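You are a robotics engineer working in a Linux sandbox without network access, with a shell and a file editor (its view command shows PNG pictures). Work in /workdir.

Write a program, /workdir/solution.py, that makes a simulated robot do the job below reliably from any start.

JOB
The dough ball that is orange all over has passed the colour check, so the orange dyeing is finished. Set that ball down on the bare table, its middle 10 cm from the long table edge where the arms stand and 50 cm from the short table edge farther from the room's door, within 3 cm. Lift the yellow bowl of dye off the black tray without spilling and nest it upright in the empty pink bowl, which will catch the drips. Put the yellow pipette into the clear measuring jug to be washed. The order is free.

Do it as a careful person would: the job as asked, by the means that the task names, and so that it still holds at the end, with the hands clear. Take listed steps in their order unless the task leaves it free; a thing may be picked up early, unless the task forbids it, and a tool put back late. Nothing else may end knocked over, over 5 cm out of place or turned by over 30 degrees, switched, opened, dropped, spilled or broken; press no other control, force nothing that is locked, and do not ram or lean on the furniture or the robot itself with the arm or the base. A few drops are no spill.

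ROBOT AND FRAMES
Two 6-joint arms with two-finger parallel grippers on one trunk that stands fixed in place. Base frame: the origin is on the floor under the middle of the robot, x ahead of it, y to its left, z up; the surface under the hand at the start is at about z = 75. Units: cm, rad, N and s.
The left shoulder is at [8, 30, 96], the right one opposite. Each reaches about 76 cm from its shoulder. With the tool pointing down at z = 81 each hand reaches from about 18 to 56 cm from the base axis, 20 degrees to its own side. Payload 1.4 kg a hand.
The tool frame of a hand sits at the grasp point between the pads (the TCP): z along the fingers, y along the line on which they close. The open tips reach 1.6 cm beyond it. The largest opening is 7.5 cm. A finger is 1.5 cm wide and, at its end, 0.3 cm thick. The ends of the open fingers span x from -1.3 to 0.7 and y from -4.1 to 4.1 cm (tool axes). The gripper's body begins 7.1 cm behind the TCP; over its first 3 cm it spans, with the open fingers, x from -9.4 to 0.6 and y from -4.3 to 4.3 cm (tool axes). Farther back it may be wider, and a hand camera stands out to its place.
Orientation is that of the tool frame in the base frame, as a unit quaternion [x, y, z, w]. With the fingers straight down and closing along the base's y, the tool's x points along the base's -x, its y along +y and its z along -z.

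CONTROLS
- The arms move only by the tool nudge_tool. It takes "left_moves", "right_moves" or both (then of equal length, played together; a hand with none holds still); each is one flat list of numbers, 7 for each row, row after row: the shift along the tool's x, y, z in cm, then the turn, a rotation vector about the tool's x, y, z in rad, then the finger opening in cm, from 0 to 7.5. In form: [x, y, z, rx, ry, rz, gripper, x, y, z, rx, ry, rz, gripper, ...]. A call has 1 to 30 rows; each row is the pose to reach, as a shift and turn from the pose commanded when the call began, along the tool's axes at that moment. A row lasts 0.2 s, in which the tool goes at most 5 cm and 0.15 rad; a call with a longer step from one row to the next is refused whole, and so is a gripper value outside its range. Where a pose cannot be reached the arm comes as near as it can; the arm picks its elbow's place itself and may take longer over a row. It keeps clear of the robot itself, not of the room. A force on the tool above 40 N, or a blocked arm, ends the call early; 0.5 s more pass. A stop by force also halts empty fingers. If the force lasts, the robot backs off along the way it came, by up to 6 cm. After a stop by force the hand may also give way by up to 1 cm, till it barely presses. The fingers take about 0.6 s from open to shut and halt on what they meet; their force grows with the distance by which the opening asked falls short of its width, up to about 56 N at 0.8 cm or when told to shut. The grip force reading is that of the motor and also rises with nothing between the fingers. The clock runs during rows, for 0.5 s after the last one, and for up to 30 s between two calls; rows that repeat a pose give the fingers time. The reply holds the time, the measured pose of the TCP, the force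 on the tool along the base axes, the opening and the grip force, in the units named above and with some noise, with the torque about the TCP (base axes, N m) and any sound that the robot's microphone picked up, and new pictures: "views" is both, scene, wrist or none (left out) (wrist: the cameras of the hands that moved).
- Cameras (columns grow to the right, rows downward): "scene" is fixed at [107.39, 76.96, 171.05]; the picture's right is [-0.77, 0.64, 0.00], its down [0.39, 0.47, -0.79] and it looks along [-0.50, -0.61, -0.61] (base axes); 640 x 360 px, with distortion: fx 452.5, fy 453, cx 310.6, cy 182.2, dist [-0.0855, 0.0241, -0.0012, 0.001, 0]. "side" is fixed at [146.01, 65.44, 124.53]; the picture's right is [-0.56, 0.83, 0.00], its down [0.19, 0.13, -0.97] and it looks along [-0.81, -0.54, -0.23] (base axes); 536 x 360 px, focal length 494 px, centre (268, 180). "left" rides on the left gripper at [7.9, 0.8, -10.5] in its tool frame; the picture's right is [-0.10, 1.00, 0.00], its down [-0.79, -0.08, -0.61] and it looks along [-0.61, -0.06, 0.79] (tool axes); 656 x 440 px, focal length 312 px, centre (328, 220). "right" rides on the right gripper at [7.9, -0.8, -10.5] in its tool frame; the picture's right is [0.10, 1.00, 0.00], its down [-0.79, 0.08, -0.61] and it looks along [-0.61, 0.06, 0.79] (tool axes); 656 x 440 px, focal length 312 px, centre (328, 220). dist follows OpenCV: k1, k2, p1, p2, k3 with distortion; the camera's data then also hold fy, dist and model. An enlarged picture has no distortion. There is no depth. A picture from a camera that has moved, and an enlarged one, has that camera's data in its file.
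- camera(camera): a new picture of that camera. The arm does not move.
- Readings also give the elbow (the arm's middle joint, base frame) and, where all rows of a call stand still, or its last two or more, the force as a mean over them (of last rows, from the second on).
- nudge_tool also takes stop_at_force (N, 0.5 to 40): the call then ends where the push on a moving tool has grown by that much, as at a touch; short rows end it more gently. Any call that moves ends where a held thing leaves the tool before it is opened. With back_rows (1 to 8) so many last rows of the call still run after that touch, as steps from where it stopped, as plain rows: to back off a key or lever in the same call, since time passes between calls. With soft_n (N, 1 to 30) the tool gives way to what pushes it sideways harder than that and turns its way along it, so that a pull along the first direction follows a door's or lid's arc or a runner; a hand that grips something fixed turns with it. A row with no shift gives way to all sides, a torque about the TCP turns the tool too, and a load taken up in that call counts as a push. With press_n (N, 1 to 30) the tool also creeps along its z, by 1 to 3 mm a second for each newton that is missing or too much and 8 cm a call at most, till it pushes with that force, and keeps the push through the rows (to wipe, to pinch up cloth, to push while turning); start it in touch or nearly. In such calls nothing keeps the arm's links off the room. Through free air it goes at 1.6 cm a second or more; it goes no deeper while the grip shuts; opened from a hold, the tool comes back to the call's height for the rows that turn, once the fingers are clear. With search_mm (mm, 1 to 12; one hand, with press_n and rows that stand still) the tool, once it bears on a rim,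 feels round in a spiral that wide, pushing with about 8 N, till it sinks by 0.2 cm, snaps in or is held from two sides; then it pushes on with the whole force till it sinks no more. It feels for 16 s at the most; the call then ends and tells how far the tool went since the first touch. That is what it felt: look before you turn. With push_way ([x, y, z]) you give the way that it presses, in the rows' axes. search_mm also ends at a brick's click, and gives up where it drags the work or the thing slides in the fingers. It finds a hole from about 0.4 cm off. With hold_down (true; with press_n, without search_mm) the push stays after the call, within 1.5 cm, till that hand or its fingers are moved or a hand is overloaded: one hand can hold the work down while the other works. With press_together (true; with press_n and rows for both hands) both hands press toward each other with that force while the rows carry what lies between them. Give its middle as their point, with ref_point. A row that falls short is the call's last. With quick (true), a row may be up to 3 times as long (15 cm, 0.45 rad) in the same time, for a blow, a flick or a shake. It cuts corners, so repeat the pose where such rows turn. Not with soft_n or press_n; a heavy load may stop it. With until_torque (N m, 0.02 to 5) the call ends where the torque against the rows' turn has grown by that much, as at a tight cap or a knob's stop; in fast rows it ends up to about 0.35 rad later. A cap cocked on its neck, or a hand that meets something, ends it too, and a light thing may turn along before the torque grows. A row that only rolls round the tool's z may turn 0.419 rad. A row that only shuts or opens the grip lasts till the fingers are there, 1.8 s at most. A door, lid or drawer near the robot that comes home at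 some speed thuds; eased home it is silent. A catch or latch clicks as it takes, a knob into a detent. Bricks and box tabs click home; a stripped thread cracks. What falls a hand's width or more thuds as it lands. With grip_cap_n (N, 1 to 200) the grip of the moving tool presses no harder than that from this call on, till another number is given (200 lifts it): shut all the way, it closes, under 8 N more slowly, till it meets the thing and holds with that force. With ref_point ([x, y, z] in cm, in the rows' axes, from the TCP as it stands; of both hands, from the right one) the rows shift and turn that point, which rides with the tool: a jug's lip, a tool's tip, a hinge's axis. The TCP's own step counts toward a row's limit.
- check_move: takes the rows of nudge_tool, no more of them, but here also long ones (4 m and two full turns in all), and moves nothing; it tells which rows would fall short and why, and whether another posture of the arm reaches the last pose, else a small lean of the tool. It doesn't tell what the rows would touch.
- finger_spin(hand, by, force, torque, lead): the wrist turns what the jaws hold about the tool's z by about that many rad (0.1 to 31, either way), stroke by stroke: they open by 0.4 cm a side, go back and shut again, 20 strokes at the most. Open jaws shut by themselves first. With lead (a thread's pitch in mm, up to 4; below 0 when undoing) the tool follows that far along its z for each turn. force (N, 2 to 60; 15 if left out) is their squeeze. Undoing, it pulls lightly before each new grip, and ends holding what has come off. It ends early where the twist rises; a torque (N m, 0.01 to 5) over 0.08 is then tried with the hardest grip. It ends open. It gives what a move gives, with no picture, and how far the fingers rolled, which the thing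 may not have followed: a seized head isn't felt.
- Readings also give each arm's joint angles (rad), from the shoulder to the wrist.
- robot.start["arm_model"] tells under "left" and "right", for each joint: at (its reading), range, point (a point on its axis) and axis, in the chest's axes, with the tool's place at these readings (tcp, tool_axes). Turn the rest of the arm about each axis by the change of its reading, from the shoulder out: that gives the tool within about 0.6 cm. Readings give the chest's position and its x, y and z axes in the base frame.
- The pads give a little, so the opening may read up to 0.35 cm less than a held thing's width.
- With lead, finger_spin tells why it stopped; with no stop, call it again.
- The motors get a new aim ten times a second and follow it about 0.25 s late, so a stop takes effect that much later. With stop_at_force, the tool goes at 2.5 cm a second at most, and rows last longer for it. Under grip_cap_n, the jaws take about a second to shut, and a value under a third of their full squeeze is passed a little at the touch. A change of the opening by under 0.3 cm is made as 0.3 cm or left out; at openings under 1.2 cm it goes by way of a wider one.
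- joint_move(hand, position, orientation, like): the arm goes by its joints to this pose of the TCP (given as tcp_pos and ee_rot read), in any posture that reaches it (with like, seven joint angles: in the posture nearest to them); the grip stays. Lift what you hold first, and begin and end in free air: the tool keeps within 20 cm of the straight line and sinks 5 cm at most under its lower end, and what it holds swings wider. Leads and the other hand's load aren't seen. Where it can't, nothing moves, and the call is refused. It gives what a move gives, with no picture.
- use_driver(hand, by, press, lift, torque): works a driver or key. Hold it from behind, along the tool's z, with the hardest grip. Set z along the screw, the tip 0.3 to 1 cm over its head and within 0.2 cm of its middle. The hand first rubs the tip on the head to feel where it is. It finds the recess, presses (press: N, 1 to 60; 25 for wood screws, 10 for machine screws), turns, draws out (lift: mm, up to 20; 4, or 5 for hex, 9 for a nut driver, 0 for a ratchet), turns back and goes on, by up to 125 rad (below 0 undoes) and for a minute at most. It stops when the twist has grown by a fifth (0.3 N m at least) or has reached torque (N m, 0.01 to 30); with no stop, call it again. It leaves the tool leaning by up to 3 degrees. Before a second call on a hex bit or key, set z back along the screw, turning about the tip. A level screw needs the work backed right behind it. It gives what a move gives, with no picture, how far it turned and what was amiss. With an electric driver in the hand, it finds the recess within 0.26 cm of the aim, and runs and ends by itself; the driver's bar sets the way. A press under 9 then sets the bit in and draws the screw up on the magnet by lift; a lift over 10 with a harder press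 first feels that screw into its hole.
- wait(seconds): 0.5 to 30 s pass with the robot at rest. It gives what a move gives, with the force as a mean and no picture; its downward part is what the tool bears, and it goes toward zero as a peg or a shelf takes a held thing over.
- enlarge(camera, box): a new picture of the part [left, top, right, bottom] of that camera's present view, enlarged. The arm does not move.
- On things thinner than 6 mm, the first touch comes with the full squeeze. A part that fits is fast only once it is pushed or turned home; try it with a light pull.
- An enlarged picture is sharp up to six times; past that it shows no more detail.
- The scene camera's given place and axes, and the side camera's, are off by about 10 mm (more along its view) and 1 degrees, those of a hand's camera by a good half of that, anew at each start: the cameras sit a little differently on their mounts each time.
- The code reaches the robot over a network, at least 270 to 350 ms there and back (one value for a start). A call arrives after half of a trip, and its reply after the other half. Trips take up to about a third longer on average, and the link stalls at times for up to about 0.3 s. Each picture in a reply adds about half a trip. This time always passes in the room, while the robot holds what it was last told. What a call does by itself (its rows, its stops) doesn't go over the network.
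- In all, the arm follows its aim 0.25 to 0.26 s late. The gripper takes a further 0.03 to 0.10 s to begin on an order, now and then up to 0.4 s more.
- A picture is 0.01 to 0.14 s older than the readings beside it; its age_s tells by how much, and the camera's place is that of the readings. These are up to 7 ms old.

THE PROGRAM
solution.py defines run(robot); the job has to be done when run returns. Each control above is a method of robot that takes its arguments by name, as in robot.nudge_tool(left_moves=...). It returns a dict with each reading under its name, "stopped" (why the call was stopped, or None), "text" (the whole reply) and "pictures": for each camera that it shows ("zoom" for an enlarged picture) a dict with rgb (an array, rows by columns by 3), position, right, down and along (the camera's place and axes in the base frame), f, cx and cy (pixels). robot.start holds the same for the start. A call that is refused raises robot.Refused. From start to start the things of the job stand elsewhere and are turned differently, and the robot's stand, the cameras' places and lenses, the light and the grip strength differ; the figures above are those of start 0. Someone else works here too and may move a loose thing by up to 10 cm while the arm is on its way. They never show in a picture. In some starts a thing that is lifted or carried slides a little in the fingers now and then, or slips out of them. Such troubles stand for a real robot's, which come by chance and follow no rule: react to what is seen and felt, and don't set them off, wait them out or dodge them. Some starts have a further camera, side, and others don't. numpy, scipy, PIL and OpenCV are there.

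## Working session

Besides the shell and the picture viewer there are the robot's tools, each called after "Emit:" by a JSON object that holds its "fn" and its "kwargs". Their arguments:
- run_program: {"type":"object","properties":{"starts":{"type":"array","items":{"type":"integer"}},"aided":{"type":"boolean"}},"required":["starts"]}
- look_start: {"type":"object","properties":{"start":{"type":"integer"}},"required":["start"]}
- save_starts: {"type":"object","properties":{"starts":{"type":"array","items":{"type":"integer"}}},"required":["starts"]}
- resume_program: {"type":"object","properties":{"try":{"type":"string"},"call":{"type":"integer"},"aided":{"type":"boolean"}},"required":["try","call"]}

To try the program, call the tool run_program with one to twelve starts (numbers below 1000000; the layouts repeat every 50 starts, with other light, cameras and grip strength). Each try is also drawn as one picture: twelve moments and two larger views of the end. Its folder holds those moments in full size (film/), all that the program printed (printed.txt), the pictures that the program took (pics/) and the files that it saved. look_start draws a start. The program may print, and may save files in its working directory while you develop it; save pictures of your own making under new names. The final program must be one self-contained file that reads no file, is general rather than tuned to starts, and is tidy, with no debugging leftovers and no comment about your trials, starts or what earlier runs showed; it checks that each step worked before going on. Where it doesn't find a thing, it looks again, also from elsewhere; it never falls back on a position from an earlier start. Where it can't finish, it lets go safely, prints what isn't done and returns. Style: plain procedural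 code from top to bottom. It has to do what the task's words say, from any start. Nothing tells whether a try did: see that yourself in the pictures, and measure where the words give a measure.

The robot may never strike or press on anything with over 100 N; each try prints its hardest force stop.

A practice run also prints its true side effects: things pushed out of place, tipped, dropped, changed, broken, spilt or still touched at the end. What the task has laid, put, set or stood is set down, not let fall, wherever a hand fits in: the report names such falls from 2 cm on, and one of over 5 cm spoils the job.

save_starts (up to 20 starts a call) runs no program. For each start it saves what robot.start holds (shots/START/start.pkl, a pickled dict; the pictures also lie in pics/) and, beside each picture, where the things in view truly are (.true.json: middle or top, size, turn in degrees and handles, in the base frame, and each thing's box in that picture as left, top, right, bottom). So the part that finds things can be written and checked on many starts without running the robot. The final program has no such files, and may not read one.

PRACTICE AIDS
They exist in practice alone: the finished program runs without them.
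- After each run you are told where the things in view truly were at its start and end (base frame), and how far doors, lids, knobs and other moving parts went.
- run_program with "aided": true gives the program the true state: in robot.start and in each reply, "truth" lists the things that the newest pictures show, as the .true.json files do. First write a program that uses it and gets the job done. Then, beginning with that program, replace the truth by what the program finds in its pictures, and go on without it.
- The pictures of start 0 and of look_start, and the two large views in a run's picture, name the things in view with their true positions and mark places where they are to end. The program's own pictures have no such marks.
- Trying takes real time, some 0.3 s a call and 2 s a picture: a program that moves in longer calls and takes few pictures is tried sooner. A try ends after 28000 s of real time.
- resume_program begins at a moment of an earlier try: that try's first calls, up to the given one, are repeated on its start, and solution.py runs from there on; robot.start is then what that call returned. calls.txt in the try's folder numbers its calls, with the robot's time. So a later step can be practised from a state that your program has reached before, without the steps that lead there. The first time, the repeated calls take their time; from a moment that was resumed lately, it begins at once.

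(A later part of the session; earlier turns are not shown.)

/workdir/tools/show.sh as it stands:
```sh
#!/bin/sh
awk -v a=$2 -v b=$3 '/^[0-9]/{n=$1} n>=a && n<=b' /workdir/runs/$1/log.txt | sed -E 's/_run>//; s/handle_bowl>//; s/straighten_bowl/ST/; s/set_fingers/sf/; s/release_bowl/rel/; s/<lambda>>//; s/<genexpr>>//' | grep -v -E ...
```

```bash
cd /workdir && cat src/30a.py src/30b.py
```

```text
# ---------------------------------------------------------------- the hand cameras

FINGERTIPS = np.array([[0.6, -3.9, 1.55], [0.6, 3.9, 1.55]])
JOINT_ERRORS = np.array([0.8, 0.8, 0.8, 4.0, 4.0, 4.0])
JOINT_DRIFTS = np.array([0.1, 0.15, 0.15, 0.15, 0.15, 0.15])
SHIFT = 0.2
WOOD = np.array([1.58, 1.0, 0.65])


def view_of(arm, picture):
    """A picture of this hand's camera, with the arm's joints and the camera's place in tool axes."""
    start = arm.robot.start["pictures"][arm.hand]
    tcp, frame = read_pose(arm.robot.start, arm.hand)
    axes = Rotation.from_matrix(np.column_stack([start["right"], start["down"], start["along"]])).as_matrix()
    view = SimpleNamespace(arm=arm, joints=read_joints(arm) + arm.play, gap=finger_gap(arm),
                           eye=(start["position"] - tcp) @ frame, eye_axes=frame.T @ axes,
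                           f=picture["f"], centre=np.array([picture["cx"], picture["cy"]]) - 0.5,
                           rgb=cv2.GaussianBlur(picture["rgb"].astype(np.float32) / 255, (0, 0), 0.8))
    return developed(view)


def developed(view):
    """Apply the arm's calibration to a view: its pose, its colours and the part that the hand hides."""
    aimed(view)
    rgb = view.rgb * view.arm.balance.astype(np.float32)
    only_red_clipped = (view.rgb[..., 0] > 0.97) & (view.rgb[..., 1] < 0.95)
    overlit_wood = only_red_clipped & (abs(rgb[..., 2] - 0.7 * rgb[..., 1]) < 0.1 * rgb[..., 1])
    rgb[overlit_wood, 0] = np.maximum(rgb[overlit_wood, 0], 1.47 * rgb[overlit_wood, 1])
    view.hsv = cv2.cvtColor(rgb, cv2.COLOR_RGB2HSV)
    outline = project(view, view.tcp + hand_outline(view.arm.hand, view.gap)[:FINGER_POINTS + 22] @ view.frame.T)
    fingers = outline[:FINGER_POINTS].reshape(-1, 2, 3, 2)
    hand = np.any([filled(view, part) for part in (fingers[:, 0], fingers[:, 1], outline[FINGER_POINTS:])], axis=0)
    view.hidden = grown(hand, 5) | grown(grown(hand, 16) & (view.hsv[..., 1] < 0.5) & (view.hsv[..., 2] < 0.3), 1)
    return view


def aimed(view, drift=0.0):
    view.tcp, view.frame = true_pose(view.arm, view.joints + drift)
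    view.position = view.tcp + view.frame @ (view.eye + view.arm.mount)
    view.axes = view.frame @ view.eye_axes
    return view


def look(arm):
    return view_of(arm, arm.robot.camera(camera=arm.hand)["pictures"][arm.hand])


def project(view, points):
    local = (points - view.position) @ view.axes
    return view.centre + view.f * local[..., :2] / np.maximum(local[..., 2:], 1e-3)


def rays(view, pixels):
    flat = (pixels - view.centre) / view.f
    return unit(np.concatenate([flat, np.ones_like(flat[..., :1])], axis=-1) @ view.axes.T)


def on_plane(view, pixels, height):
    """Where the rays through these pixels come down to this height above the table."""
    along = rays(view, pixels)
    return view.position + along * (TABLE_Z + height - view.position[2]) / np.minimum(along[..., 2:], -1e-3)


def sample(view, image, points):
    """The image's values where these points show; NaN outside the picture."""
    pixels = project(view, points).astype(np.float32).reshape(-1, points.shape[-2], 2)
    values = cv2.remap(image.astype(np.float32), pixels, None, cv2.INTER_LINEAR, borderValue=np.nan)
    return values.reshape(points.shape[:-1])


def plan_grid(step, height):
    """Points that cover the room before the robot, as a map with rows along x."""
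    x, y = np.meshgrid(np.arange(28, 88, step), np.arange(-90, 62, step), indexing="ij")
    return np.stack([x, y, np.full(x.shape, TABLE_Z + height)], axis=-1)


def disc(radius):
    return cv2.getStructuringElement(cv2.MORPH_ELLIPSE, (2 * int(radius) + 1,) * 2)


def grown(mask, radius):
    return cv2.dilate(mask.astype(np.uint8), disc(radius)) > 0


def shrunk(mask, radius):
    return ~grown(~mask, radius)


def filled(view, pixels):
    """The mask of these pixels' convex hull."""
    hull = cv2.convexHull(np.round(np.clip(pixels, -5000, 5000)).reshape(-1, 2).astype(np.int32))
    return cv2.fillConvexPoly(np.zeros(view.rgb.shape[:2], np.uint8), hull, 1) > 0


def blobs(mask, least):
    """The mask's connected parts of at least this many pixels, the largest first."""
    _, labels, stats, _ = cv2.connectedComponentsWithStats(mask.astype(np.uint8))
    return [labels == i for i in np.argsort(-stats[:, cv2.CC_STAT_AREA]) if i and stats[i, cv2.CC_STAT_AREA] >= least]


def coloured(view, hues, saturations, least_value):
    hue, saturation, value = np.moveaxis(view.hsv, -1, 0)
    return (((hue - hues[0]) % 360 < hues[1] - hues[0]) & (saturation > saturations[0])
            & (saturation <= saturations[1]) & (value > least_value))


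def wooden(view):
    return coloured(view, (8, 34), (0.3, 0.82), 0.12)


def calibrate_colours(arm, views):
    """Balance the camera's colours so that the table's wood looks the same in every light."""
    wood = np.vstack([view.rgb[wooden(view) & (view.rgb[..., 0] < 0.95)] for view in views])
    if len(wood) > 10000:
        arm.balance = WOOD / np.median(wood / wood[:, 1:2], axis=0)


def calibrate_mount(arm, views):
    """Find where the camera really sits, from the open fingers: they alone are dark in every view."""
    value = np.max([view.hsv[..., 2] for view in views], axis=0)
    fingers = blobs(grown(shrunk(value < 0.5 * np.median(value[:220]), 1), 1), 5000)
    if not fingers:
        return
    rows, columns = np.nonzero(np.any(fingers, axis=0))
    view, tips = views[0], []
    for half in (columns < view.centre[0], columns > view.centre[0]):
        top = half & (rows <= rows[half].min() + 2)
        tips.append([columns[top].mean(), rows[top].mean()])

    def miss(mount):
        local = (FINGERTIPS - view.eye - mount) @ view.eye_axes
        return (view.centre + view.f * local[:, :2] / local[:, 2:] - tips).ravel()

    fit = least_squares(miss, np.zeros(3))
    if np.abs(fit.fun).max() < 6 and np.linalg.norm(fit.x) < 3:
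        arm.mount = fit.x


def table_marks(view):
    """The table's grain and scratches, seen as from above: their places, pixels and descriptors."""
    grid = plan_grid(0.1, 0.0)
    near = apart(grid, view.position) < 2.0 * (view.position[2] - TABLE_Z)
    wood = shrunk(grown(near & (sample(view, wooden(view), grid) > 0.5), 3), 5).astype(np.float32)
    grey = wood * np.log(np.nan_to_num(sample(view, view.rgb[..., 1], grid)) + 0.04)
    detail = wood * (grey - cv2.GaussianBlur(grey, (0, 0), 7) / (cv2.GaussianBlur(wood, (0, 0), 7) + 1e-4))
    detail = np.clip(128 + 35 * detail / np.sqrt(cv2.GaussianBlur(detail ** 2, (0, 0), 12) + 1e-4), 0, 255).astype(np.uint8)
    sift = cv2.SIFT_create(2500, contrastThreshold=0.03)
    upright = {mark.pt: cv2.KeyPoint(*mark.pt, max(mark.size, 5), 0)
               for mark in sift.detect(detail, shrunk(wood > 0, 4).astype(np.uint8))}
    marks, descriptors = sift.compute(detail, list(upright.values()))
    places = grid[0, 0] + 0.1 * np.array([(mark.pt[1], mark.pt[0], 0) for mark in marks]).reshape(-1, 3)
    return SimpleNamespace(view=view, places=places, pixels=project(view, places), descriptors=descriptors)


def common_marks(a, b, reach):
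    """The pixels at which two views show the same marks on the table, if these seem no farther apart than reach."""
    if min(len(a.places), len(b.places)) < 15:
        return None
    near = (cdist(a.places, b.places) < reach).astype(np.uint8)
    pairs = [(two[0].queryIdx, two[0].trainIdx) for two in cv2.BFMatcher().knnMatch(a.descriptors, b.descriptors, 2, near)
             if len(two) == 2 and two[0].distance < min(0.85 * two[1].distance, 330)]
    if len(pairs) < 15:
        return None
    i, j = np.transpose(pairs)
    agree = np.flatnonzero(cv2.findHomography(a.places[i, :2], b.places[j, :2], cv2.RANSAC, 0.15)[1])
    agree = agree[::len(agree) // 120 + 1]
    return (a.view, b.view, a.pixels[i[agree]], b.pixels[j[agree]]) if len(agree) >= 15 else None


def mark_misses(links):
    """By how many pixels the views disagree on their common marks, the large misses damped."""
    miss = np.concatenate([np.zeros(0)] + [(project(b, on_plane(a, in_a, 0.0)) - in_b).ravel()
                                           for a, b, in_a, in_b in links])
    return miss / (1 + miss ** 2) ** 0.25


def calibrate_joints(arms, views, reach):
    """Find how far each joint lies from its reading, so that all views agree on the table's top."""
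    marks = [table_marks(view) for view in views]
    links = list(filter(None, (common_marks(a, b, reach) for k, a in enumerate(marks) for b in marks[:k])))

    def misses(x):
        errors, drifts = x[:9 * len(arms)].reshape(-1, 9), x[9 * len(arms):].reshape(-1, 6)
        for arm, error in zip(arms, errors):
            start = read_pose(arm.robot.start, arm.hand)
            arm.error = error[:6] * JOINT_ERRORS
            arm.shift = start[0] - pose_of(arm.hand, joints_of(arm.hand, *start)[0] + arm.error)[0] + SHIFT * error[6:]
        for view, drift in zip(views, drifts):
            aimed(view, drift * JOINT_DRIFTS)
        return np.concatenate([x, mark_misses(links)])

    misses(least_squares(misses, np.zeros(9 * len(arms) + 6 * len(views)), max_nfev=25).x)
    return links


def mosaic(views, images, step, height):
    """The median of what the views show of each point of a map at this height; NaN where none does."""
    grid = plan_grid(step, height)
    layers = np.sort([np.where(apart(grid, view.position) < 1.6 * (view.position[2] - TABLE_Z),
                               sample(view, np.where(view.hidden, np.nan, image), grid), np.nan)
                      for view, image in zip(views, images)], axis=0)
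    return grid, np.take_along_axis(layers, np.isfinite(layers).sum(axis=0, keepdims=True) // 2 % len(views), axis=0)[0]


def find_table(views):
    """The table's corner at the robot's right, away from the door, and the directions of its edges."""
    grid, redness = mosaic(views, [view.rgb[..., 0] - view.rgb[..., 2] for view in views], 0.2, 0.0)
    step = np.nan_to_num(redness[4:] - redness[:-4]).clip(0, 0.3)
    x, y = grid[2:-2][step > 0.1][:, :2].T
    slopes, bins = np.arange(-0.2, 0.2, 0.002), np.arange(28, 70, 0.2) + 0.1
    votes = np.array([np.convolve(np.histogram(x - slope * y, bins, weights=step[step > 0.1])[0], [1, 2, 1], "same")
                      for slope in slopes])
    i, j = np.unravel_index(np.argmax(votes), votes.shape)
    along = unit(np.array([slopes[i], 1.0, 0.0]))
    inward, origin = np.cross(along, UP), np.array([bins[j] + 0.1, 0.0, TABLE_Z])

    way = np.arange(-90, 0, 0.1)
    strip = origin + way[:, None, None] * along + np.arange(1.5, 12, 0.5)[:, None] * inward
    wood = np.nansum([sample(view, np.where(view.hidden, np.nan, wooden(view) - 0.5), strip) for view in views], axis=(0, 2))
    k = np.argmin(np.cumsum(wood.clip(-5, 5)))
    if votes[i, j] < 100 or k < 20 or wood[k - 20:k].mean() > -2 or wood[k:k + 20].mean() < 2:
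        return None
    return SimpleNamespace(corner=origin + (way[k] + 0.05) * along, inward=inward, along=along)


# ---------------------------------------------------------------- finding things

DIRECTIONS = level(np.arange(0, 360, 2.0))[:, :2]


def new_thing(middle, heading=0.0, up=UP, **more):
    """A thing's place: the middle of the ball or the pipette, the foot's middle of a vessel."""
    return SimpleNamespace(middle=middle, heading=heading, up=up, **more)


def ring(middle, radius, height):
    return middle + radius * level(np.arange(0, 360, 35 / radius)) + height * UP


def outline_of(name, thing):
    """Points on a thing's surface."""
    if name == "ball":
        return np.vstack([ring(thing.middle, BALL_RADIUS * np.cos(a), 0.95 * BALL_RADIUS * np.sin(a))
                          for a in np.linspace(-1.4, 1.4, 11)])
    if name == "pipette":
        return thing.middle + np.linspace(-0.5, 0.5, 25)[:, None] * PIPETTE_LENGTH * level(thing.heading)
    if name == "jug":
        wall = [ring(thing.middle, JUG_FOOT + s * (JUG_RIM - JUG_FOOT), s * JUG_HEIGHT) for s in np.linspace(0, 1, 16)]
        return np.vstack(wall + [ring(thing.middle, JUG_RIM + 1.2, JUG_HEIGHT - 0.3)])
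    rim = BOWL_RIM if name == "yellow" else PINK_RIM
    return thing.middle + np.vstack([ring(0.0, share * rim, height) for height, share in BOWL_PROFILE]) @ righting(thing.up)


def colour_mask(view, name):
    """Where the view shows the colours of the ball or of a bowl, but not their dim reflections."""
    hue, saturation, value = np.moveaxis(view.hsv, -1, 0)
    chroma = saturation * value
    if name == "ball":
        return coloured(view, (20, 46), (0.55, 1.1), 0.0) & (chroma > 0.13) & ((hue - 22) / 10 + (saturation - 0.62) / 0.25 > 0.9)
    if name == "yellow":
        wall = coloured(view, (37, 65), (0.42, 1.1), 0.0) & (chroma > 0.13)
        wall &= chroma > 0.33 * np.percentile(np.append(chroma[wall], 0.0), 90)
        dye, overlit = coloured(view, (-5, 20), (0.8, 1.1), 0.25), coloured(view, (50, 68), (0.25, 1.1), 0.95)
        return wall | dye | overlit
    return coloured(view, (-50, 7), (0.14, 0.7), 0.25)


def border_of(blob, hidden):
    """The blob's outer edge, where neither the picture's frame nor something nearer cuts it off."""
    edge = np.vstack(cv2.findContours(blob.astype(np.uint8), cv2.RETR_EXTERNAL, cv2.CHAIN_APPROX_NONE)[0])[:, 0]
    edge = edge[shrunk(np.pad(~hidden[1:-1, 1:-1], 1), 3)[edge[:, 1], edge[:, 0]]]
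    return edge[::len(edge) // 150 + 1].astype(float)


def cleaned(mask, hidden):
    return shrunk(grown(grown(shrunk(mask, 1), 1), 2), 2) & ~hidden


def fit_round(view, name, mask, hidden, guess, spread):
    """Fit the ball's or a bowl's silhouette to the mask near a guess; spread is (sideways, up, tilt)."""
    pixels_per_cm = view.f / np.linalg.norm(guess - view.position)
    shape = outline_of(name, new_thing(np.zeros(3)))
    expected = filled(view, project(view, guess + shape))
    parts = [part for part in blobs(mask, 40) if np.sum(expected & part) > 0.3 * min(part.sum(), expected.sum())]
    parts = [part for part in parts if part.sum() > 0.1 * parts[0].sum()]
    border = border_of(np.any(parts, axis=0), hidden) if parts else []
    if len(border) < 25:
        return None
    scale = np.array([spread[0], spread[0], spread[1], np.radians(spread[2]), np.radians(spread[2]), 0.0,
                      0.05 if name == "ball" else 0.01])

    def outline(x):
        return guess + (x * scale)[:3] + Rotation.from_rotvec((x * scale)[3:6]).apply(shape * (1 + (x * scale)[6]))

    def beyond(x):
        return border @ DIRECTIONS.T - (project(view, outline(x)) @ DIRECTIONS.T).max(axis=0)

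    def misses(x, slack):
        miss = beyond(x).max(axis=1) / (slack * pixels_per_cm)
        return np.concatenate([x, np.where(miss > 0, 8, -5) * np.sqrt(np.log1p(miss ** 2) / len(miss))])

    x = np.zeros(7)
    for slack in (0.6, 0.25, 0.12):
        x = least_squares(misses, x + 0.01, args=(slack,), max_nfev=15).x
    close = np.abs(beyond(x).max(axis=1)) < max(2.0, 0.2 * pixels_per_cm)
    silhouette = filled(view, project(view, outline(x)))
    cover = len(set(beyond(x)[close].argmax(axis=1) // 10)) / 18
    fill = np.sum(mask & silhouette) / (np.sum(silhouette & ~hidden) + 1)
    if name == "ball" and np.mean(mask[grown(silhouette, 0.8 * pixels_per_cm) & ~silhouette]) > 0.3:
        return None
    return new_thing(guess + (x * scale)[:3], up=Rotation.from_rotvec((x * scale)[3:6]).apply(UP),
                     cover=cover, fill=fill, score=cover * fill)


def find_round(view, name, hidden, height):
    """The ball or bowl, at about this height, whose silhouette its colours fill best."""
    mask, rise = cleaned(colour_mask(view, name), hidden), 0.0 if name == "ball" else BOWL_HEIGHT / 2
    guesses = [on_plane(view, np.mean(np.nonzero(blob), axis=1)[::-1], height + rise) - rise * UP
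               for blob in blobs(mask, 150)[:4]]
    found = [fit_round(view, name, mask, hidden, guess, (8.0, 0.25, 0.5)) for guess in guesses
             if apart(guess, view.position) < 2.0 * (view.position[2] - TABLE_Z)]
    return best_of(thing for thing in found if thing and thing.cover > 0.4 and thing.fill > 0.55)


def best_of(candidates):
    return max(filter(None, candidates), key=lambda candidate: candidate.score, default=None)


def find_pipette(view, hidden, last=None):
    """The lying pipette: its outline is slid over each thin yellow streak, both ways round."""
    hue, saturation, value = np.moveaxis(view.hsv, -1, 0)
    yellow = np.clip((hue - 33) / 5, -1, 1)
    yellow[(hue > 66) | (saturation < 0.35) | (value < 0.15)] = -1
    yellow[hidden] = 0
    s, across = combinations(np.linspace(-0.49, 0.49, 50) * PIPETTE_LENGTH, np.arange(-1.2, 1.3, 0.15))
    radius = np.interp(s, [-7.4, -3.0, 3.0, 3.9, 7.0, 7.4], [0.12, 0.32, 0.36, 0.62, 0.62, 0.3])
    body, beside = abs(across) <= radius, abs(across) > 1.1
    s, across, body = s[body | beside], across[body | beside], body[body | beside]

    def best_near(middle, heading, shifts, slides, turns):
        shift, slide, swing = combinations(shifts, slides, turns)
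        ahead, aside = level(heading + swing), level(heading + swing + 90)
        middles = middle + shift[:, None] * ahead + slide[:, None] * aside
        points = middles[:, None] + s[:, None] * ahead[:, None] + across[:, None] * aside[:, None]
        seen = np.nan_to_num(sample(view, yellow, points + 0.025 * s[:, None] * UP))
        score = (seen[:, body].sum(axis=1) - 3 * seen[:, ~body].clip(0, 1).sum(axis=1)) / body.sum()
        if last:
            score -= 0.01 * apart(middles, last.middle).clip(0, 2) + 0.02 * (abs(wrapped(heading + swing - last.heading)) > 90)
        i = np.argmax(score)
        return new_thing(middles[i], wrapped(heading + swing[i]), score=score[i], shown=np.mean(seen[i, body] != 0))

    found = []
    for blob in blobs(grown(shrunk(yellow > 0, 1), 3), 200)[:6]:
        points = on_plane(view, np.argwhere(blob & (yellow > 0))[:, ::-1], RESTING_HEIGHT["pipette"])
        middle = points.mean(axis=0)
        if apart(middle, view.position) > 2.0 * (view.position[2] - TABLE_Z):
            continue
        heading = bearing(np.linalg.svd(points - middle, full_matrices=False)[2][0])
        for way in (heading, heading + 180):
            fit = best_near(middle, way, np.arange(-7, 7.1, 0.5), [-0.2, 0, 0.2], [-3, 0, 3])
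            found.append(best_near(fit.middle, fit.heading, np.arange(-1, 1.1, 0.2), np.arange(-0.3, 0.31, 0.06), np.arange(-3, 3.1, 0.6)))
    return best_of(fit for fit in found if fit.score > 0.25 and fit.score > 0.5 * fit.shown)


def jug_scores(view, middles):
    """How well the milky outline of a jug at each of these places stands out against the wood."""
    milky = coloured(view, (0, 361), (-1, 0.36), 0.25).astype(np.float32)
    wood = coloured(view, (8, 34), (0.46, 0.85), 0.12).astype(np.float32)
    flare, above = (JUG_RIM - JUG_FOOT) / JUG_HEIGHT, view.position[2] - TABLE_Z
    half = np.degrees(np.arccos(np.clip((JUG_FOOT + flare * above) / apart(middles, view.position), 0, 1)))
    round_foot = np.concatenate([-np.ones(12), np.linspace(-1, 1, 20), np.ones(12)])
    height = np.concatenate([np.linspace(10, 0.5, 12), np.zeros(20), np.linspace(0.5, 10, 12)])
    outward = level(bearing(view.position - middles)[:, None] + half[:, None] * round_foot)
    wall = middles[:, None] + (JUG_FOOT + flare * height)[:, None] * outward + height[:, None] * UP

    def seen(image, margin):
        return np.nan_to_num(sample(view, cv2.GaussianBlur(image * ~view.hidden, (0, 0), 1.5), wall + margin * outward))

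    score = seen(milky, -0.4) * seen(wood, 0.4) - 0.5 * seen(wood, -0.8) - seen(wood, -2.5)
    return score.mean(axis=1) * (half > 30)


def find_jug(views):
    middles = plan_grid(0.6, 0.0).reshape(-1, 3)
    middles = middles[np.min([apart(middles, view.position) for view in views], axis=0) < 58]
    for _ in range(2):
        scores = np.array([jug_scores(view, middles) for view in views])
        i = np.argmax(scores.sum(axis=0))
        jug = new_thing(middles[i], score=scores[:, i].max())
        middles = middles[i] + 0.1 * np.transpose(combinations(np.arange(-6, 7), np.arange(-6, 7), [0]))
    return jug if jug.score > 0.3 else None


def in_jug(view, jug):
    """Whether a long yellow streak shows inside the jug's silhouette."""
    inside = filled(view, project(view, np.vstack([ring(jug.middle, JUG_FOOT, 0), ring(jug.middle, JUG_RIM, JUG_HEIGHT)])))
    streaks = blobs(grown(inside & ~view.hidden & shrunk(coloured(view, (30, 70), (0.2, 1.1), 0.15), 1), 4), 100)
    sides = [sorted(cv2.minAreaRect(np.argwhere(streak).astype(np.float32))[1]) for streak in streaks]
    cm = np.linalg.norm(view.position - jug.middle - JUG_HEIGHT / 2 * UP) / view.f
    return any(length * cm > 4.0 and length > 2.5 * width for width, length in sides)


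def in_pink(view, bowl):
    """Whether a pink wall shows below this bowl's rim, in place of its own."""
    pink = new_thing(at_height(bowl.middle, 0.0))
    rims = np.vstack([ring(pink.middle, PINK_RIM, BOWL_HEIGHT), ring(bowl.middle, BOWL_RIM, BOWL_HEIGHT)])
    wall = filled(view, project(view, outline_of("pink", pink))) & ~filled(view, project(view, rims)) & ~view.hidden
    return wall.sum() > 200 and colour_mask(view, "pink")[wall].mean() > 0.3 + colour_mask(view, "yellow")[wall].mean()


def track(view, name, hidden, guess, spread):
    """The ball or bowl close to where it is expected, even if much of it is hidden; or None."""
    thing = fit_round(view, name, cleaned(colour_mask(view, name), hidden), hidden, guess, spread)
    return thing if thing and thing.cover > 0.2 and thing.fill > 0.25 else None


def find(w, view, name):
    """A thing that stands or lies on the table or the tray, as this view shows it; or None."""
    hidden, last = view.hidden, w.things.get(name)
    if name == "jug":
        return find_jug([view])
    if name != "yellow" and "yellow" in w.things:
        hidden = hidden | grown(filled(view, project(view, outline_of("yellow", w.things["yellow"]))), 6)
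    if name == "pipette":
        if "jug" in w.things:
            hidden = hidden | filled(view, project(view, outline_of("jug", w.things["jug"])))
        thing = find_pipette(view, hidden, last)
    else:
        thing = best_of([find_round(view, name, hidden, RESTING_HEIGHT[name]),
                         last and track(view, name, hidden, last.middle, (0.5, 0.2, 0.5))])
    return thing if thing and min(apart(thing.middle, arm_base(hand)) for hand in SIDE) < 80 and abs(thing.middle[1]) < 62 else None


def inside_edge(w, points):
    return dot(points - w.table.corner, w.table.inward)


def find_clutter(w, views):
    """Points on everything else: the tray's rim, what no view sees past, and crumbs on the table."""
    step, dark, foreign, shade = 0.4, [], [], []
    for view in views:
        wood, value = wooden(view), view.hsv[..., 2]
        named = np.any([grown(filled(view, project(view, outline_of(name, thing))), 14 if name == "pipette" else 6)
                        for name, thing in w.things.items()], axis=0)
        black = value < 0.5 * np.percentile(value[wood], 70) if wood.any() else ~wood
        dark.append(black & (view.hsv[..., 1] < 0.55))
        foreign.append(np.where(named | view.hidden, np.nan, grown(shrunk(~wood & ~black, 3), 4)))
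        shade.append(np.where(named, np.nan, value / (cv2.morphologyEx(value, cv2.MORPH_CLOSE, disc(9)) + 1e-3)))

    def on_table(points):
        return (inside_edge(w, points) > 1.5) & (dot(points - w.table.corner, w.table.along) > 1.5)

    grid, share = mosaic(views, dark, step, TRAY_HEIGHT - 1.0)
    tray = np.zeros(share.shape, np.uint8)
    for blob in blobs(grown(shrunk(on_table(grid) & (share > 0.5), 1), 1), 500)[:1]:
        cv2.fillConvexPoly(tray, cv2.convexHull(cv2.findNonZero(blob.astype(np.uint8))), 1)
    top = np.interp(step * cv2.distanceTransform(tray, cv2.DIST_L2, 5), [0, step, 1.2, 2.2, TRAY_BORDER],
                    [0, TRAY_HEIGHT - 0.7, TRAY_HEIGHT, TRAY_HEIGHT, 0])
    for height in (1.8, 2.6, 3.4, 4.2):
        seen = np.array([sample(view, mask, at_height(grid, height)) for view, mask in zip(views, foreign)])
        solid = on_table(grid) & ~(seen < 0.5).any(axis=0) & ((seen > 0.5).sum(axis=0) > 1)
        top[solid] = np.maximum(top[solid], height)
    walls = [at_height(grid[(top > height) & ~shrunk(top > height, 1)], height) for height in (1.0, 2.0, 3.0, 4.0)]

    fine, light = mosaic(views, shade, step / 2, 0.3)
    bare = on_table(fine) & ~grown(cv2.resize(tray, light.shape[::-1]) > 0, 8)
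    crumbs = at_height(fine[grown(bare & (light < 0.74), 1)], 0.6)
    return np.vstack([at_height(grid[top > 0], top[top > 0]), crumbs, *walls])
```

```bash
cd /workdir && cat src/90_dev.py; cat tools/falls.py; cat tools/multi.sh; cat exps/multi.py; ls exps tools; df -h /workdir | tail -1
```

```text
# ---------------------------------------------------------------- development wrapper
import pickle, sys, time, traceback
SPY = None
class Spy:
    def __init__(s, robot):
        s.r = robot; s.start = robot.start; s.Refused = robot.Refused; s.n = 0; s.keep = []; s.log = open('log.txt', 'w'); s.t = {}; s.w = None
        pickle.dump(dict(robot.start), open('start.pkl', 'wb')); s.note(robot.start)
    def say(s, *a):
        s.log.write(' '.join(str(np.round(x, 2)) if isinstance(x, (np.ndarray, float)) else str(x) for x in a) + '\n'); s.log.flush()
    def note(s, r):
        for t in r.get('truth', []):
            n = t['name']; c = np.array(t['centre'], float)
            if n == 'plastic bowl': n = 'yellow' if t['size'][0] > 11.75 else 'pink'
            if n not in ('yellow', 'pink', 'all-orange dough ball', 'yellow pipette', 'measuring jug') or c[1] > 55: continue
            if n not in s.t or np.linalg.norm(s.t[n] - c) > 0.25: s.say('      TRUE', n, c, t.get('yaw'), t.get('tilt') or ''); s.t[n] = c
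    def __getattr__(s, name):
        def call(**kw):
            chain = '>'.join(f.name for f in traceback.extract_stack()[:-1] if f.filename.endswith('solution.py') and f.name not in ('run', 'send', 'follow', 'g', 'guarded', 'carry_out', '<listcomp>', 'look', 'spied_follow'))
            r = getattr(s.r, name)(**kw); s.n += 1
            hand = 'left' if 'left_moves' in kw or kw.get('camera') == 'left' else 'right'
            if name == 'nudge_tool':
                rows = np.reshape(kw[hand + '_moves'], (-1, 7)); P, R = read_pose(r, hand); q, D = joints_of(hand, P, R)
                extra = [l for l in r['text'].split('\n') if not l.startswith(('time', 'left_', 'right_', 'chest', 'left joints', 'right joints', 'stopped'))]
                s.say(s.n, r['time'], hand[0], chain, len(rows), P.round(1), 'D%.1f' % D, 't%.0f' % np.degrees(np.arccos(-R[2, 2])), 'r%.0f' % q[5], 'F', np.round(r[hand + '_force']).astype(int), 'gap', r[hand + '_finger_gap'], r[hand + '_grasp_force'], r['stopped'] or '', extra or '')
            else: s.say(s.n, r.get('time'), name, kw.get('camera'), chain)
            s.note(r)
            if r.get('pictures'):
                arm = [a for a in s.w.arms if a.hand == hand][0]
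                s.keep.append(dict({k: v for k, v in r.items() if k != 'pictures'}, n=s.n, chain=chain, play=arm.play.copy(), things={k: (v.middle, v.heading) for k, v in s.w.things.items()}, held=arm.held and vars(arm.held).copy(), pictures={c: {k: v for k, v in p.items() if k != 'rgb'} for c, p in r['pictures'].items()}))
            return r
        return call
_run, _follow = run, follow
def spied_follow(arm, poses, touching=False):
    _follow(arm, poses, touching); P, R = tool_pose(arm)
    if np.linalg.norm(P - poses[-1][0]) > 0.35 or touching: SPY.say('         miss', (P - poses[-1][0]).round(1), '%.1f' % angle_between(R, poses[-1][1]), 'sag', arm.sag[:3].round(1))
follow = spied_follow
_settle = settle
def settle(arm, tcp, frame, *a):
    _settle(arm, tcp, frame, *a); P, R = tool_pose(arm); SPY.say('         settled', (P - tcp).round(2), '%.1f' % angle_between(R, frame), 'at', P)
def _brief(p):
    if not isinstance(p, SimpleNamespace): return p if not isinstance(p, np.ndarray) else 'frame'
    return ' '.join('%s=%s' % (k, v.hand if k == 'arm' else np.round(v, 2)) for k, v in vars(p).items() if k in ('arm', 'tcp', 'score', 'place', 'turn', 'middle', 'cover', 'fill') or k == 'heading' and v)
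def _spy_on(name):
    f = globals()[name]
    def g(*a, **k):
        if name == 'survey': SPY.w = a[0]
        w = SPY.w; t = time.process_time(); before = dict(w.things); p = f(*a, **k)
        if name == 'survey':
            SPY.say('   SURVEY %.0fs' % (time.process_time() - t), w.table and w.target, *[x.error.round(1) for x in w.arms])
            pickle.dump(([(x.mount, x.error, x.balance, x.shift) for x in w.arms], w.table, w.clutter), open('survey.pkl', 'wb'))
        elif name == 'see': SPY.say('   SEE', a[2], p) if not p else None
        elif name == 'look_at_held_bowl': SPY.say('   HELD', a[0].held.middle, 'foot', tool_pose(a[0])[0] + tool_pose(a[0])[1] @ a[0].held.middle, 'tilt', np.degrees(tool_pose(a[0])[1] @ a[0].held.up)[:2], 'depth', pinch_depth(a[0]))
        else: SPY.say('   ' + name.upper(), _brief(p))
        if name == 'note_nested': SPY.say('      lean', np.degrees(w.things['yellow'].up[:2]), 'centre', w.things['yellow'].middle + 2.75 * w.things['yellow'].up, 'pink', w.things['pink'].middle)
        if name in ('survey', 'see'):
            for n, v in w.things.items():
                if before.get(n) is not v: SPY.say('   SEEN' if name != 'see' or n == a[2] else '   MOVED', n, _brief(v))
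        return p
    globals()[name] = g
for _n in ('plan_ball', 'plan_bowl', 'plan_washing', 'plan_relaying', 'plan_insertion', 'plan_nesting', 'survey', 'see', 'in_jug', 'look_at_held_bowl', 'pipette_done', 'ball_done', 'bowl_done', 'note_nested', 'plan_straightening'): _spy_on(_n)
STEPS = [(a, b, globals()[c.__name__]) for a, b, c in STEPS]
def _checkpoint(name):
    f = globals()[name]
    def g(w, *a):
        keep = w.robot
        w.robot = None
        for arm in w.arms: arm.robot = None
        start = {k: v for k, v in keep.start.items() if k != 'pictures'}
        start['pictures'] = {c: {k: v for k, v in p.items() if k != 'rgb'} for c, p in keep.start['pictures'].items()}
        pickle.dump((w, a, start, SPY.n), open('cp_%s_%d.pkl' % (name, SPY.n), 'wb'))
        w.robot = keep
        for arm in w.arms: arm.robot = keep
        return f(w, *a)
    globals()[name] = g
for _n in ('let_bowl_in', 'nest_bowl', 'handle_bowl', 'handle_ball', 'handle_pipette'): _checkpoint(_n)
STEPS = [(a, globals()[b.__name__], c) for a, b, c in STEPS]
STATE = None
def run(robot):
    global SPY
    np.set_printoptions(suppress=True); SPY = Spy(robot)
    try:
        if not STATE: return _run(SPY)
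        import base64, zlib
        now = robot.start.get('time') or robot.wait(seconds=0.5)['time'] - 0.8; key = min(STATE[1], key=lambda t: abs(t - now))
        w, a, SPY.start, SPY.n = pickle.loads(zlib.decompress(base64.b64decode(STATE[1][key]))); w.robot = SPY; SPY.w = w
        for arm in w.arms: arm.robot = SPY
        SPY.say('   PLAN_BOWL resumed')
        guarded(w, lambda w: globals()[STATE[0]](w, *a), None)
        if STATE[2]:
            for words, handle, done in STEPS: print(words, not carry_out(w, handle, done))
    finally: pickle.dump(SPY.keep, open('log.pkl', 'wb'))
import sys,re,glob,numpy as np,collections
def vec(s): return np.array([float(x) for x in s.split()])
EV=[]
for f in sorted(x for a in sys.argv[1:] for x in glob.glob('/workdir/runs/%s*/log.txt'%a)):
    T={};calls=[];cur=None
    for l in open(f):
        m=re.match(r'(\d+) \S+ [lr] (\S+) \d+ \[(.*?)\] .* gap (\S+) (\S+)',l)
        if m: cur=dict(n=m[1],chain=m[2],gap=float(m[4]),F=float(m[5]),before=dict(T)); calls.append(cur); cur['after']=dict(T)
        m=re.match(r'\s+TRUE (yellow|pink) \[(.*?)\] (\S+) ?(\S*)',l)
        if m:
            T[m[1]]=(vec(m[2]),float(m[3]),float(m[4] or 0))
            if cur: cur['after']=dict(T)
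    seq=[]
    for c in calls+[dict(chain='')]:
        key='ST' if 'straighten' in c['chain'] else 'IN' if 'let_bowl_in' in c['chain'] else None
        if seq and key!=seq[0][0]:
            a,b=seq[0][1]['before'],seq[-1][1]['after']
            sh=np.linalg.norm((a['pink'][0]-b['pink'][0])[:2]); yw=abs((a['pink'][1]-b['pink'][1]+180)%360-180)
            fall=max([(x['before']['yellow'][0][2]-x['after']['yellow'][0][2],x['chain'].split('>')[-2],x['n']) for _,x in seq if 'set_fingers' in x['chain']]+[(0,'','')])
            air=max(x['after']['pink'][0][2] for _,x in seq)
            worst=max(seq,key=lambda s: np.linalg.norm(s[1]['before']['pink'][0]-s[1]['after']['pink'][0])+0.1*abs((s[1]['before']['pink'][1]-s[1]['after']['pink'][1]+180)%360-180))[1]
            EV.append((seq[0][0],fall[0],sh,yw,air,f.split('/')[-2],worst['n'],'>'.join(worst['chain'].split('>')[-2:]),worst['before']['yellow'][2],(worst['before']['yellow'][1]-worst['before']['pink'][1])%360,b['yellow'][0][2],(b['yellow'][1]-b['pink'][1])%360)); seq=[]
        if key: seq.append((key,c))
for k in ('IN','ST'):
    for lo,hi in [(-1,0.3),(0.3,0.6),(0.6,0.9),(0.9,1.2),(1.2,5)]:
        e=[x for x in EV if x[0]==k and lo<x[1]<=hi]
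        if e: print(k,'fall',lo,hi,'n',len(e),'big',sum(x[2]>1.5 or x[3]>14 or x[4]>78 for x in e),'median shift %.1f yaw %.0f'%(np.median([x[2] for x in e]),np.median([x[3] for x in e])))
for x in EV:
    if x[2]>1.5 or x[3]>14 or x[4]>78: print(x[0],'fall %.1f shift %.1f yaw %.0f air %.1f'%x[1:5],*x[5:])
import pickle; pickle.dump(EV,open('/tmp/ev.pkl','wb'))
#!/bin/sh
/workdir/tools/build.sh dev >/dev/null; cat /workdir/exps/multi.py /workdir/exps/v$1.py >> /workdir/solution.py; python3 -m py_compile /workdir/solution.py

TRIALS = 9
def truth_pair():
    out = {}
    for t in SPY.last.get('truth', []):
        if t['name'] == 'plastic bowl' and t['centre'][1] < 55: out['Y' if t['size'][0] > 11.75 else 'P'] = (np.array(t['centre'], float), t['yaw'], t.get('tilt', 0))
    return out
_note = Spy.note
def note(s, r):
    s.last = r; _note(s, r)
Spy.note = note
def reporting(name):
    f = globals()[name]
    def g(w, *a):
        T0 = truth_pair(); r = f(w, *a); T2 = truth_pair()
        try: SPY.say('TRIAL', name, SPY.n, 'shift %.1f' % apart(T2['P'][0], T0['P'][0]), 'yaw %.0f' % wrapped(T2['P'][1] - T0['P'][1]), 'end %.1f t%d' % (T2['Y'][0][2], T2['Y'][2]))
        except KeyError: SPY.say('TRIAL', name, 'unseen')
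        return r
    globals()[name] = g
reporting('let_bowl_in'); reporting('straighten_bowl')
def unnest(w, home):
    arm = w.arms[0]; make_way(w, arm)
    g = bowl_grasps(arm, at_height(w.things['yellow'].middle, NESTED_RISE), 1.35)
    plan = plan_transfer(w, arm, 'yellow', g, round_places(home), obstacles(w, 'yellow', 'pink'))
    if not plan: return False
    arm.opening = BOWL_OPENING
    travel(arm, plan.tcp + 4 * UP, plan.frame, obstacles(w)); settle(arm, plan.tcp, plan.frame, 3.0)
    if not grip(w, 'yellow', arm, plan.tcp, plan.frame): return False
    lift_bowl(arm)
    if truth_pair()['P'][0][2] > 78.5:
        SPY.say('TRIAL stuck'); P, R = arm.held.taken_at; move(arm, P - 0.3 * UP, R, 2.0, touching=True); relax(arm); note_let_go(w, arm); back_off(arm, 'yellow'); arm.failed.append((plan.tcp, plan.frame)); return False
    rise(arm, 4.0, 3.0); look_past_bowl(w, arm)
    frame = turn(UP, plan.turn) @ levelled(arm)
    set_down(w, arm, home - frame @ arm.held.middle, frame, 6.0)
    return True
def _run(robot):
    w = SimpleNamespace(robot=robot, arms=[new_arm(robot, hand) for hand in SIDE], things={}, table=None, clutter=None, ball_set_down=False, bowl_dropped=False)
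    survey(w)
    carry_out(w, handle_ball, ball_done)
    home = w.things['yellow'].middle.copy()
    for k in range(TRIALS):
        SPY.k = k; w.arms[0].failed = []
        if not carry_out(w, handle_bowl, bowl_done) or w.bowl_dropped or k == TRIALS - 1: break
        if not any(guarded(w, lambda w: bowl_done(w) and unnest(w, home), False) for _ in range(3)): break
    SPY.say('TRIAL dropped' if w.bowl_dropped else 'TRIAL fin')
exps:
a.py
b.py
c.py
inject.py
multi.py
rest.py
seat.py
v0.py
v1.py
vA.py
vB.py
vC.py

tools:
ba.py
bowl.py
build.sh
build_aided.sh
dev.py
dips.py
ends.py
exp.sh
exp1.py
falls.py
fric.py
inlog.py
kin.py
lib.py
mont.py
moves.py
multi.sh
pic.py
plans.py
plans2.py
resume.py
rp.py
settles.py
show.sh
slide.py
slides.py
sub.py
summ.py
t_bowlplan.py
t_cal.py
t_col.py
t_err.py
t_find.py
t_match.py
t_model.py
t_near.py
t_reg.py
t_round.py
t_tilt.py
truepose.py
/dev/vda        252G  7.1G   75G   9% /
```

```bash
cd /workdir && python3 tools/falls.py 04 050 | head -60; python3 tools/inlog.py straighten_bowl 050 | tail -70
```

```text
IN fall -1 0.3 n 81 big 1 median shift 0.3 yaw 0
IN fall 0.3 0.6 n 5 big 0 median shift 0.5 yaw 2
IN fall 0.6 0.9 n 9 big 0 median shift 0.5 yaw 1
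IN fall 0.9 1.2 n 19 big 3 median shift 0.5 yaw 1
IN fall 1.2 5 n 18 big 0 median shift 0.6 yaw 1
ST fall -1 0.3 n 68 big 3 median shift 0.3 yaw 2
ST fall 0.3 0.6 n 8 big 0 median shift 0.4 yaw 1
ST fall 0.6 0.9 n 2 big 1 median shift 0.6 yaw 16
ST fall 0.9 1.2 n 3 big 2 median shift 2.8 yaw 1
ST fall 1.2 5 n 4 big 4 median shift 1.8 yaw 4
ST fall 1.2 shift 2.1 yaw 1 air 78.0 041_start103 162 straighten_bowl>set_fingers 1.0 316.0 79.3 320.0
ST fall 1.3 shift 1.6 yaw 0 air 77.9 041_start104 192 straighten_bowl>set_fingers 0.0 220.0 79.3 220.0
IN fall 1.0 shift 1.5 yaw 19 air 77.7 041_start129 81 let_bowl_in>set_fingers 14.0 90.0 79.6 92.0
ST fall 0.9 shift 2.8 yaw 14 air 77.7 041_start129 203 straighten_bowl>set_fingers 10.0 80.0 79.3 80.0
ST fall 0.3 shift 0.4 yaw 5 air 78.1 041_start129 275 straighten_bowl>set_fingers 12.0 24.0 79.3 20.0
ST fall 0.0 shift 1.6 yaw 1 air 77.7 041_start135 361 straighten_bowl>move 3.0 286.0 81.3 283.0
ST fall 0.1 shift 2.6 yaw 24 air 78.1 041_start135 387 back_off>move 7.0 308.0 81.6 282.0
ST fall 78.1 shift 206.1 yaw 72 air 80.3 042_start108 546 shut_on>set_fingers 7.0 200.0 2.8 28.0
ST fall 1.4 shift 2.1 yaw 6 air 77.8 042_start112 677 shut_on>set_fingers 15.0 225.0 79.3 220.0
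IN fall 1.1 shift 1.8 yaw 1 air 78.0 042_start113 75 release_bowl>set_fingers 15.0 197.0 79.3 200.0
IN fall 1.0 shift 2.9 yaw 2 air 78.1 042_start113 288 release_bowl>set_fingers 6.0 40.0 79.3 40.0
ST fall 1.1 shift 3.3 yaw 1 air 77.8 043_start100 136 shut_on>set_fingers 13.0 0.0 79.3 0.0
ST fall 1.3 shift 1.6 yaw 12 air 77.7 043_start119 138 shut_on>set_fingers 14.0 115.0 79.3 120.0
IN fall 0.1 shift 2.4 yaw 14 air 77.7 046_start156 147 back_off>move 14.0 335.0 79.3 340.0
ST fall 0.7 shift 0.9 yaw 32 air 78.4 050_start157 166 shut_on>set_fingers 5.0 0.0 79.3 0.0
050_133 #146 Y80.5 t14 |f0.83/0 |f0.45/6 P(0.4 t2) |mv Y79.9 t6 Y79.5 t2 |open |back
050_157 #158 Y80.6 t10 |f0.94/0 Y79.9 t5 P(0.4 y+13 t5) |f0.0/45 Y79.3 t0 P(0.8 y+19) |open |back
050_216 #129 Y80.7 t15 |f0.94/0 |f0.39/6 P(0.3) |mv Y80.2 t8 Y79.7 t3 P(0.4) |open |back
050_219 #136 Y80.6 t13 |f0.92/0 Y79.8 t5 |f0.4/7 P(0.3) |mv Y79.4 t1 |open |back
050_225 #132 Y80.6 t15 |f0.36/7 |mv Y80.1 t8 P(0.5) Y79.4 t1 |open |back
```

```bash
cd /workdir && tools/show.sh 050_start157 145 175; cat runs/050_start157/printed.txt | tail; ls runs/050_start157 runs/050_start157/pics | head -80
```

```text
145 420.8 l nest_bowl>settle>settle 5 [48.8 40.7 87.8] D31.1 t43 r-20 F [1 0 0] gap 0.51 59.2  
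      TRUE yellow [51.2 36.  86.2] 92.0 2
         settled [-0.09 -0.1   0.21] 0.2 at [48.79 40.38 87.66]
146 None camera left nest_bowl>look_at_held_bowl
   HELD [ 3.36 -3.96  4.34] foot [51.31 35.83 83.32] tilt [-1.37 -1.12] depth 2.97
   SEEN pink middle=[51.15 35.85 74.93] cover=0.39 fill=1.0 score=0.39
147 425.2 l nest_bowl>move 14 [48.4 40.7 83.7] D30.3 t41 r-20 F [-2 -2 -1] gap 0.51 59.1  
      TRUE yellow [50.7 35.9 82.1] 91.0 1
         miss [-0.4 -0.2 -0.1] 0.8 sag [ 0.9 -0.   1.4]
148 430.7 l nest_bowl>let_bowl_in>move 23 [48.7 40.3 82.9] D31.0 t39 r-17 F [-4 -1  0] gap 0.51 59.1  
      TRUE yellow [50.9 36.  80.6] 91.0 10
         miss [-0.2 -0.1  0.2] 0.5 sag [ 0.9 -0.   1.4]
149 433.5 l nest_bowl>let_bowl_in>move 10 [48.8 40.3 82.7] D30.8 t40 r-17 F [-1  1  2] gap 0.51 58.9  
      TRUE pink [51.  35.8 77.7] 96.0 
         miss [ 0.4 -0.1  1.1] 1.8 sag [ 0.9 -0.   1.4]
150 435.1 l nest_bowl>let_bowl_in>sf 4 [48.8 40.3 82.7] D30.9 t40 r-17 F [-4  0  2] gap 0.55 6.8  
151 437.2 l nest_bowl>let_bowl_in>back_off>sf 5 [48.8 40.3 82.7] D30.9 t40 r-17 F [-4 -1  2] gap 3.04 0.1  
152 440.2 l nest_bowl>let_bowl_in>back_off>move 11 [47.8 39.9 85.4] D30.8 t39 r-17 F [ 3  1 -1] gap 3.04 0.1  
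153 443.1 l nest_bowl>let_bowl_in>back_off>rise>move 10 [47.8 39.9 90.4] D32.8 t40 r-17 F [ 0  0 -3] gap 3.04 0.1  
154 447.1 l bowl_done>bowl_in_pink>face>travel 16 [37.3 34.1 96. ] D37.2 t14 r-3 F [-1  1 -2] gap 7.49 0.1  
155 None camera left bowl_done>bowl_in_pink
   NOTE_NESTED None
      lean [ 3.04 -8.44] centre [51.31 35.72 80.03] pink [51.36 35.57 75.  ]
   BOWL_DONE False
156 449.4 l bowl_in_pink>face>travel 4 [37.2 34.6 95.7] D37.4 t13 r-3 F [-4  0 -2] gap 7.49 0.0  
157 None camera left bowl_in_pink
   NOTE_NESTED None
      lean [ 3.97 -8.42] centre [51.21 35.75 80.03] pink [51.28 35.6  75.  ]
   PLAN_STRAIGHTENING arm=left score=6.72
158 454.6 l ST>travel 17 [47.7 40.1 88.2] D45.5 t7 r-24 F [-5 -2 -1] gap 2.89 0.1  
159 None camera left ST
   NOTE_NESTED None
      lean [ 3.72 -8.4 ] centre [51.03 35.71 80.15] pink [51.1  35.55 75.  ]
160 458.6 l ST>settle>settle>move 13 [47.7 40.1 84.2] D44.1 t8 r-24 F [1 0 2] gap 2.89 0.0  
         settled [0.04 0.16 0.01] 0.3 at [47.51 39.74 84.34]
      TRUE yellow [51.3 35.6 79.9] 109.0 5
      TRUE pink [51.3 35.5 78.4] 109.0 5
166 467.9 l ST>shut_on>sf 8 [47.5 39.9 83.8] D43.9 t8 r-24 F [-5 -1  1] gap 0.0 45.3  
      TRUE yellow [51.8 36.1 79.3] 128.0 
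      TRUE pink [51.9 36.1 77.7] 128.0 
167 470.0 l ST>back_off>sf 5 [47.5 40.  83.8] D43.9 t8 r-24 F [-4 -1  0] gap 3.0 0.1  
168 473.0 l ST>back_off>move 11 [47.2 40.  86.6] D44.6 t7 r-24 F [ 1 -1 -2] gap 3.0 0.1  
169 475.8 l ST>back_off>rise>move 10 [47.2 40.  91.6] D46.4 t8 r-24 F [ 0  0 -3] gap 3.0 0.0  
170 479.6 l bowl_done>bowl_in_pink>face>travel 14 [37.1 34.2 96. ] D37.0 t14 r-3 F [4 1 1] gap 7.49 0.0  
171 None camera left bowl_done>bowl_in_pink
   NOTE_NESTED None
      lean [0.35 1.09] centre [51.81 35.86 79.28] pink [51.82 35.88 75.  ]
   BOWL_DONE True
172 485.4 l pipette_done>face>travel 22 [ 43.3   0.1 100.6] D48.9 t24 r-4 F [-5  4 -4] gap 7.49 0.0  
173 None camera left pipette_done
   SEEN jug middle=[ 69.2 -20.3  75. ] score=0.41
   IN_JUG True
174 492.0 l pipette_done>make_way>park>travel 25 [30.4 39.2 98.8] D36.2 t11 r-3 F [-1  0 -2] gap 7.49 0.1  
175 496.7 r pipette_done>face>travel 19 [ 53.5 -22.5  97. ] D49.6 t18 r4 F [-8 -2 -2] gap 7.49 0.0  
All three steps are done.
runs/050_start157:
calls.txt
cp_handle_ball_105.pkl
cp_handle_ball_81.pkl
cp_handle_bowl_124.pkl
cp_handle_bowl_155.pkl
cp_handle_pipette_24.pkl
cp_handle_pipette_44.pkl
cp_let_bowl_in_147.pkl
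cp_nest_bowl_142.pkl
film
film.png
log.pkl
log.txt
pics
printed.txt
solution.py
start.pkl
survey.pkl

runs/050_start157/pics:
000_left.json
000_left.png
000_right.json
000_right.png
000_scene.json
000_scene.png
000_side.json
000_side.png
005_left.json
005_left.png
008_left.json
008_left.png
010_left.json
010_left.png
013_left.json
013_left.png
017_right.json
017_right.png
019_right.json
019_right.png
022_right.json
022_right.png
024_right.json
024_right.png
027_right.json
027_right.png
029_right.json
029_right.png
034_right.json
034_right.png
037_right.json
037_right.png
039_right.json
039_right.png
063_right.json
063_right.png
067_right.json
067_right.png
069_right.json
069_right.png
080_right.json
080_right.png
091_left.json
091_left.png
098_left.json
098_left.png
102_right.json
102_right.png
106_left.json
106_left.png
108_left.json
108_left.png
110_left.json
110_left.png
133_right.json
133_right.png
136_right.json
136_right.png
138_right.json
```

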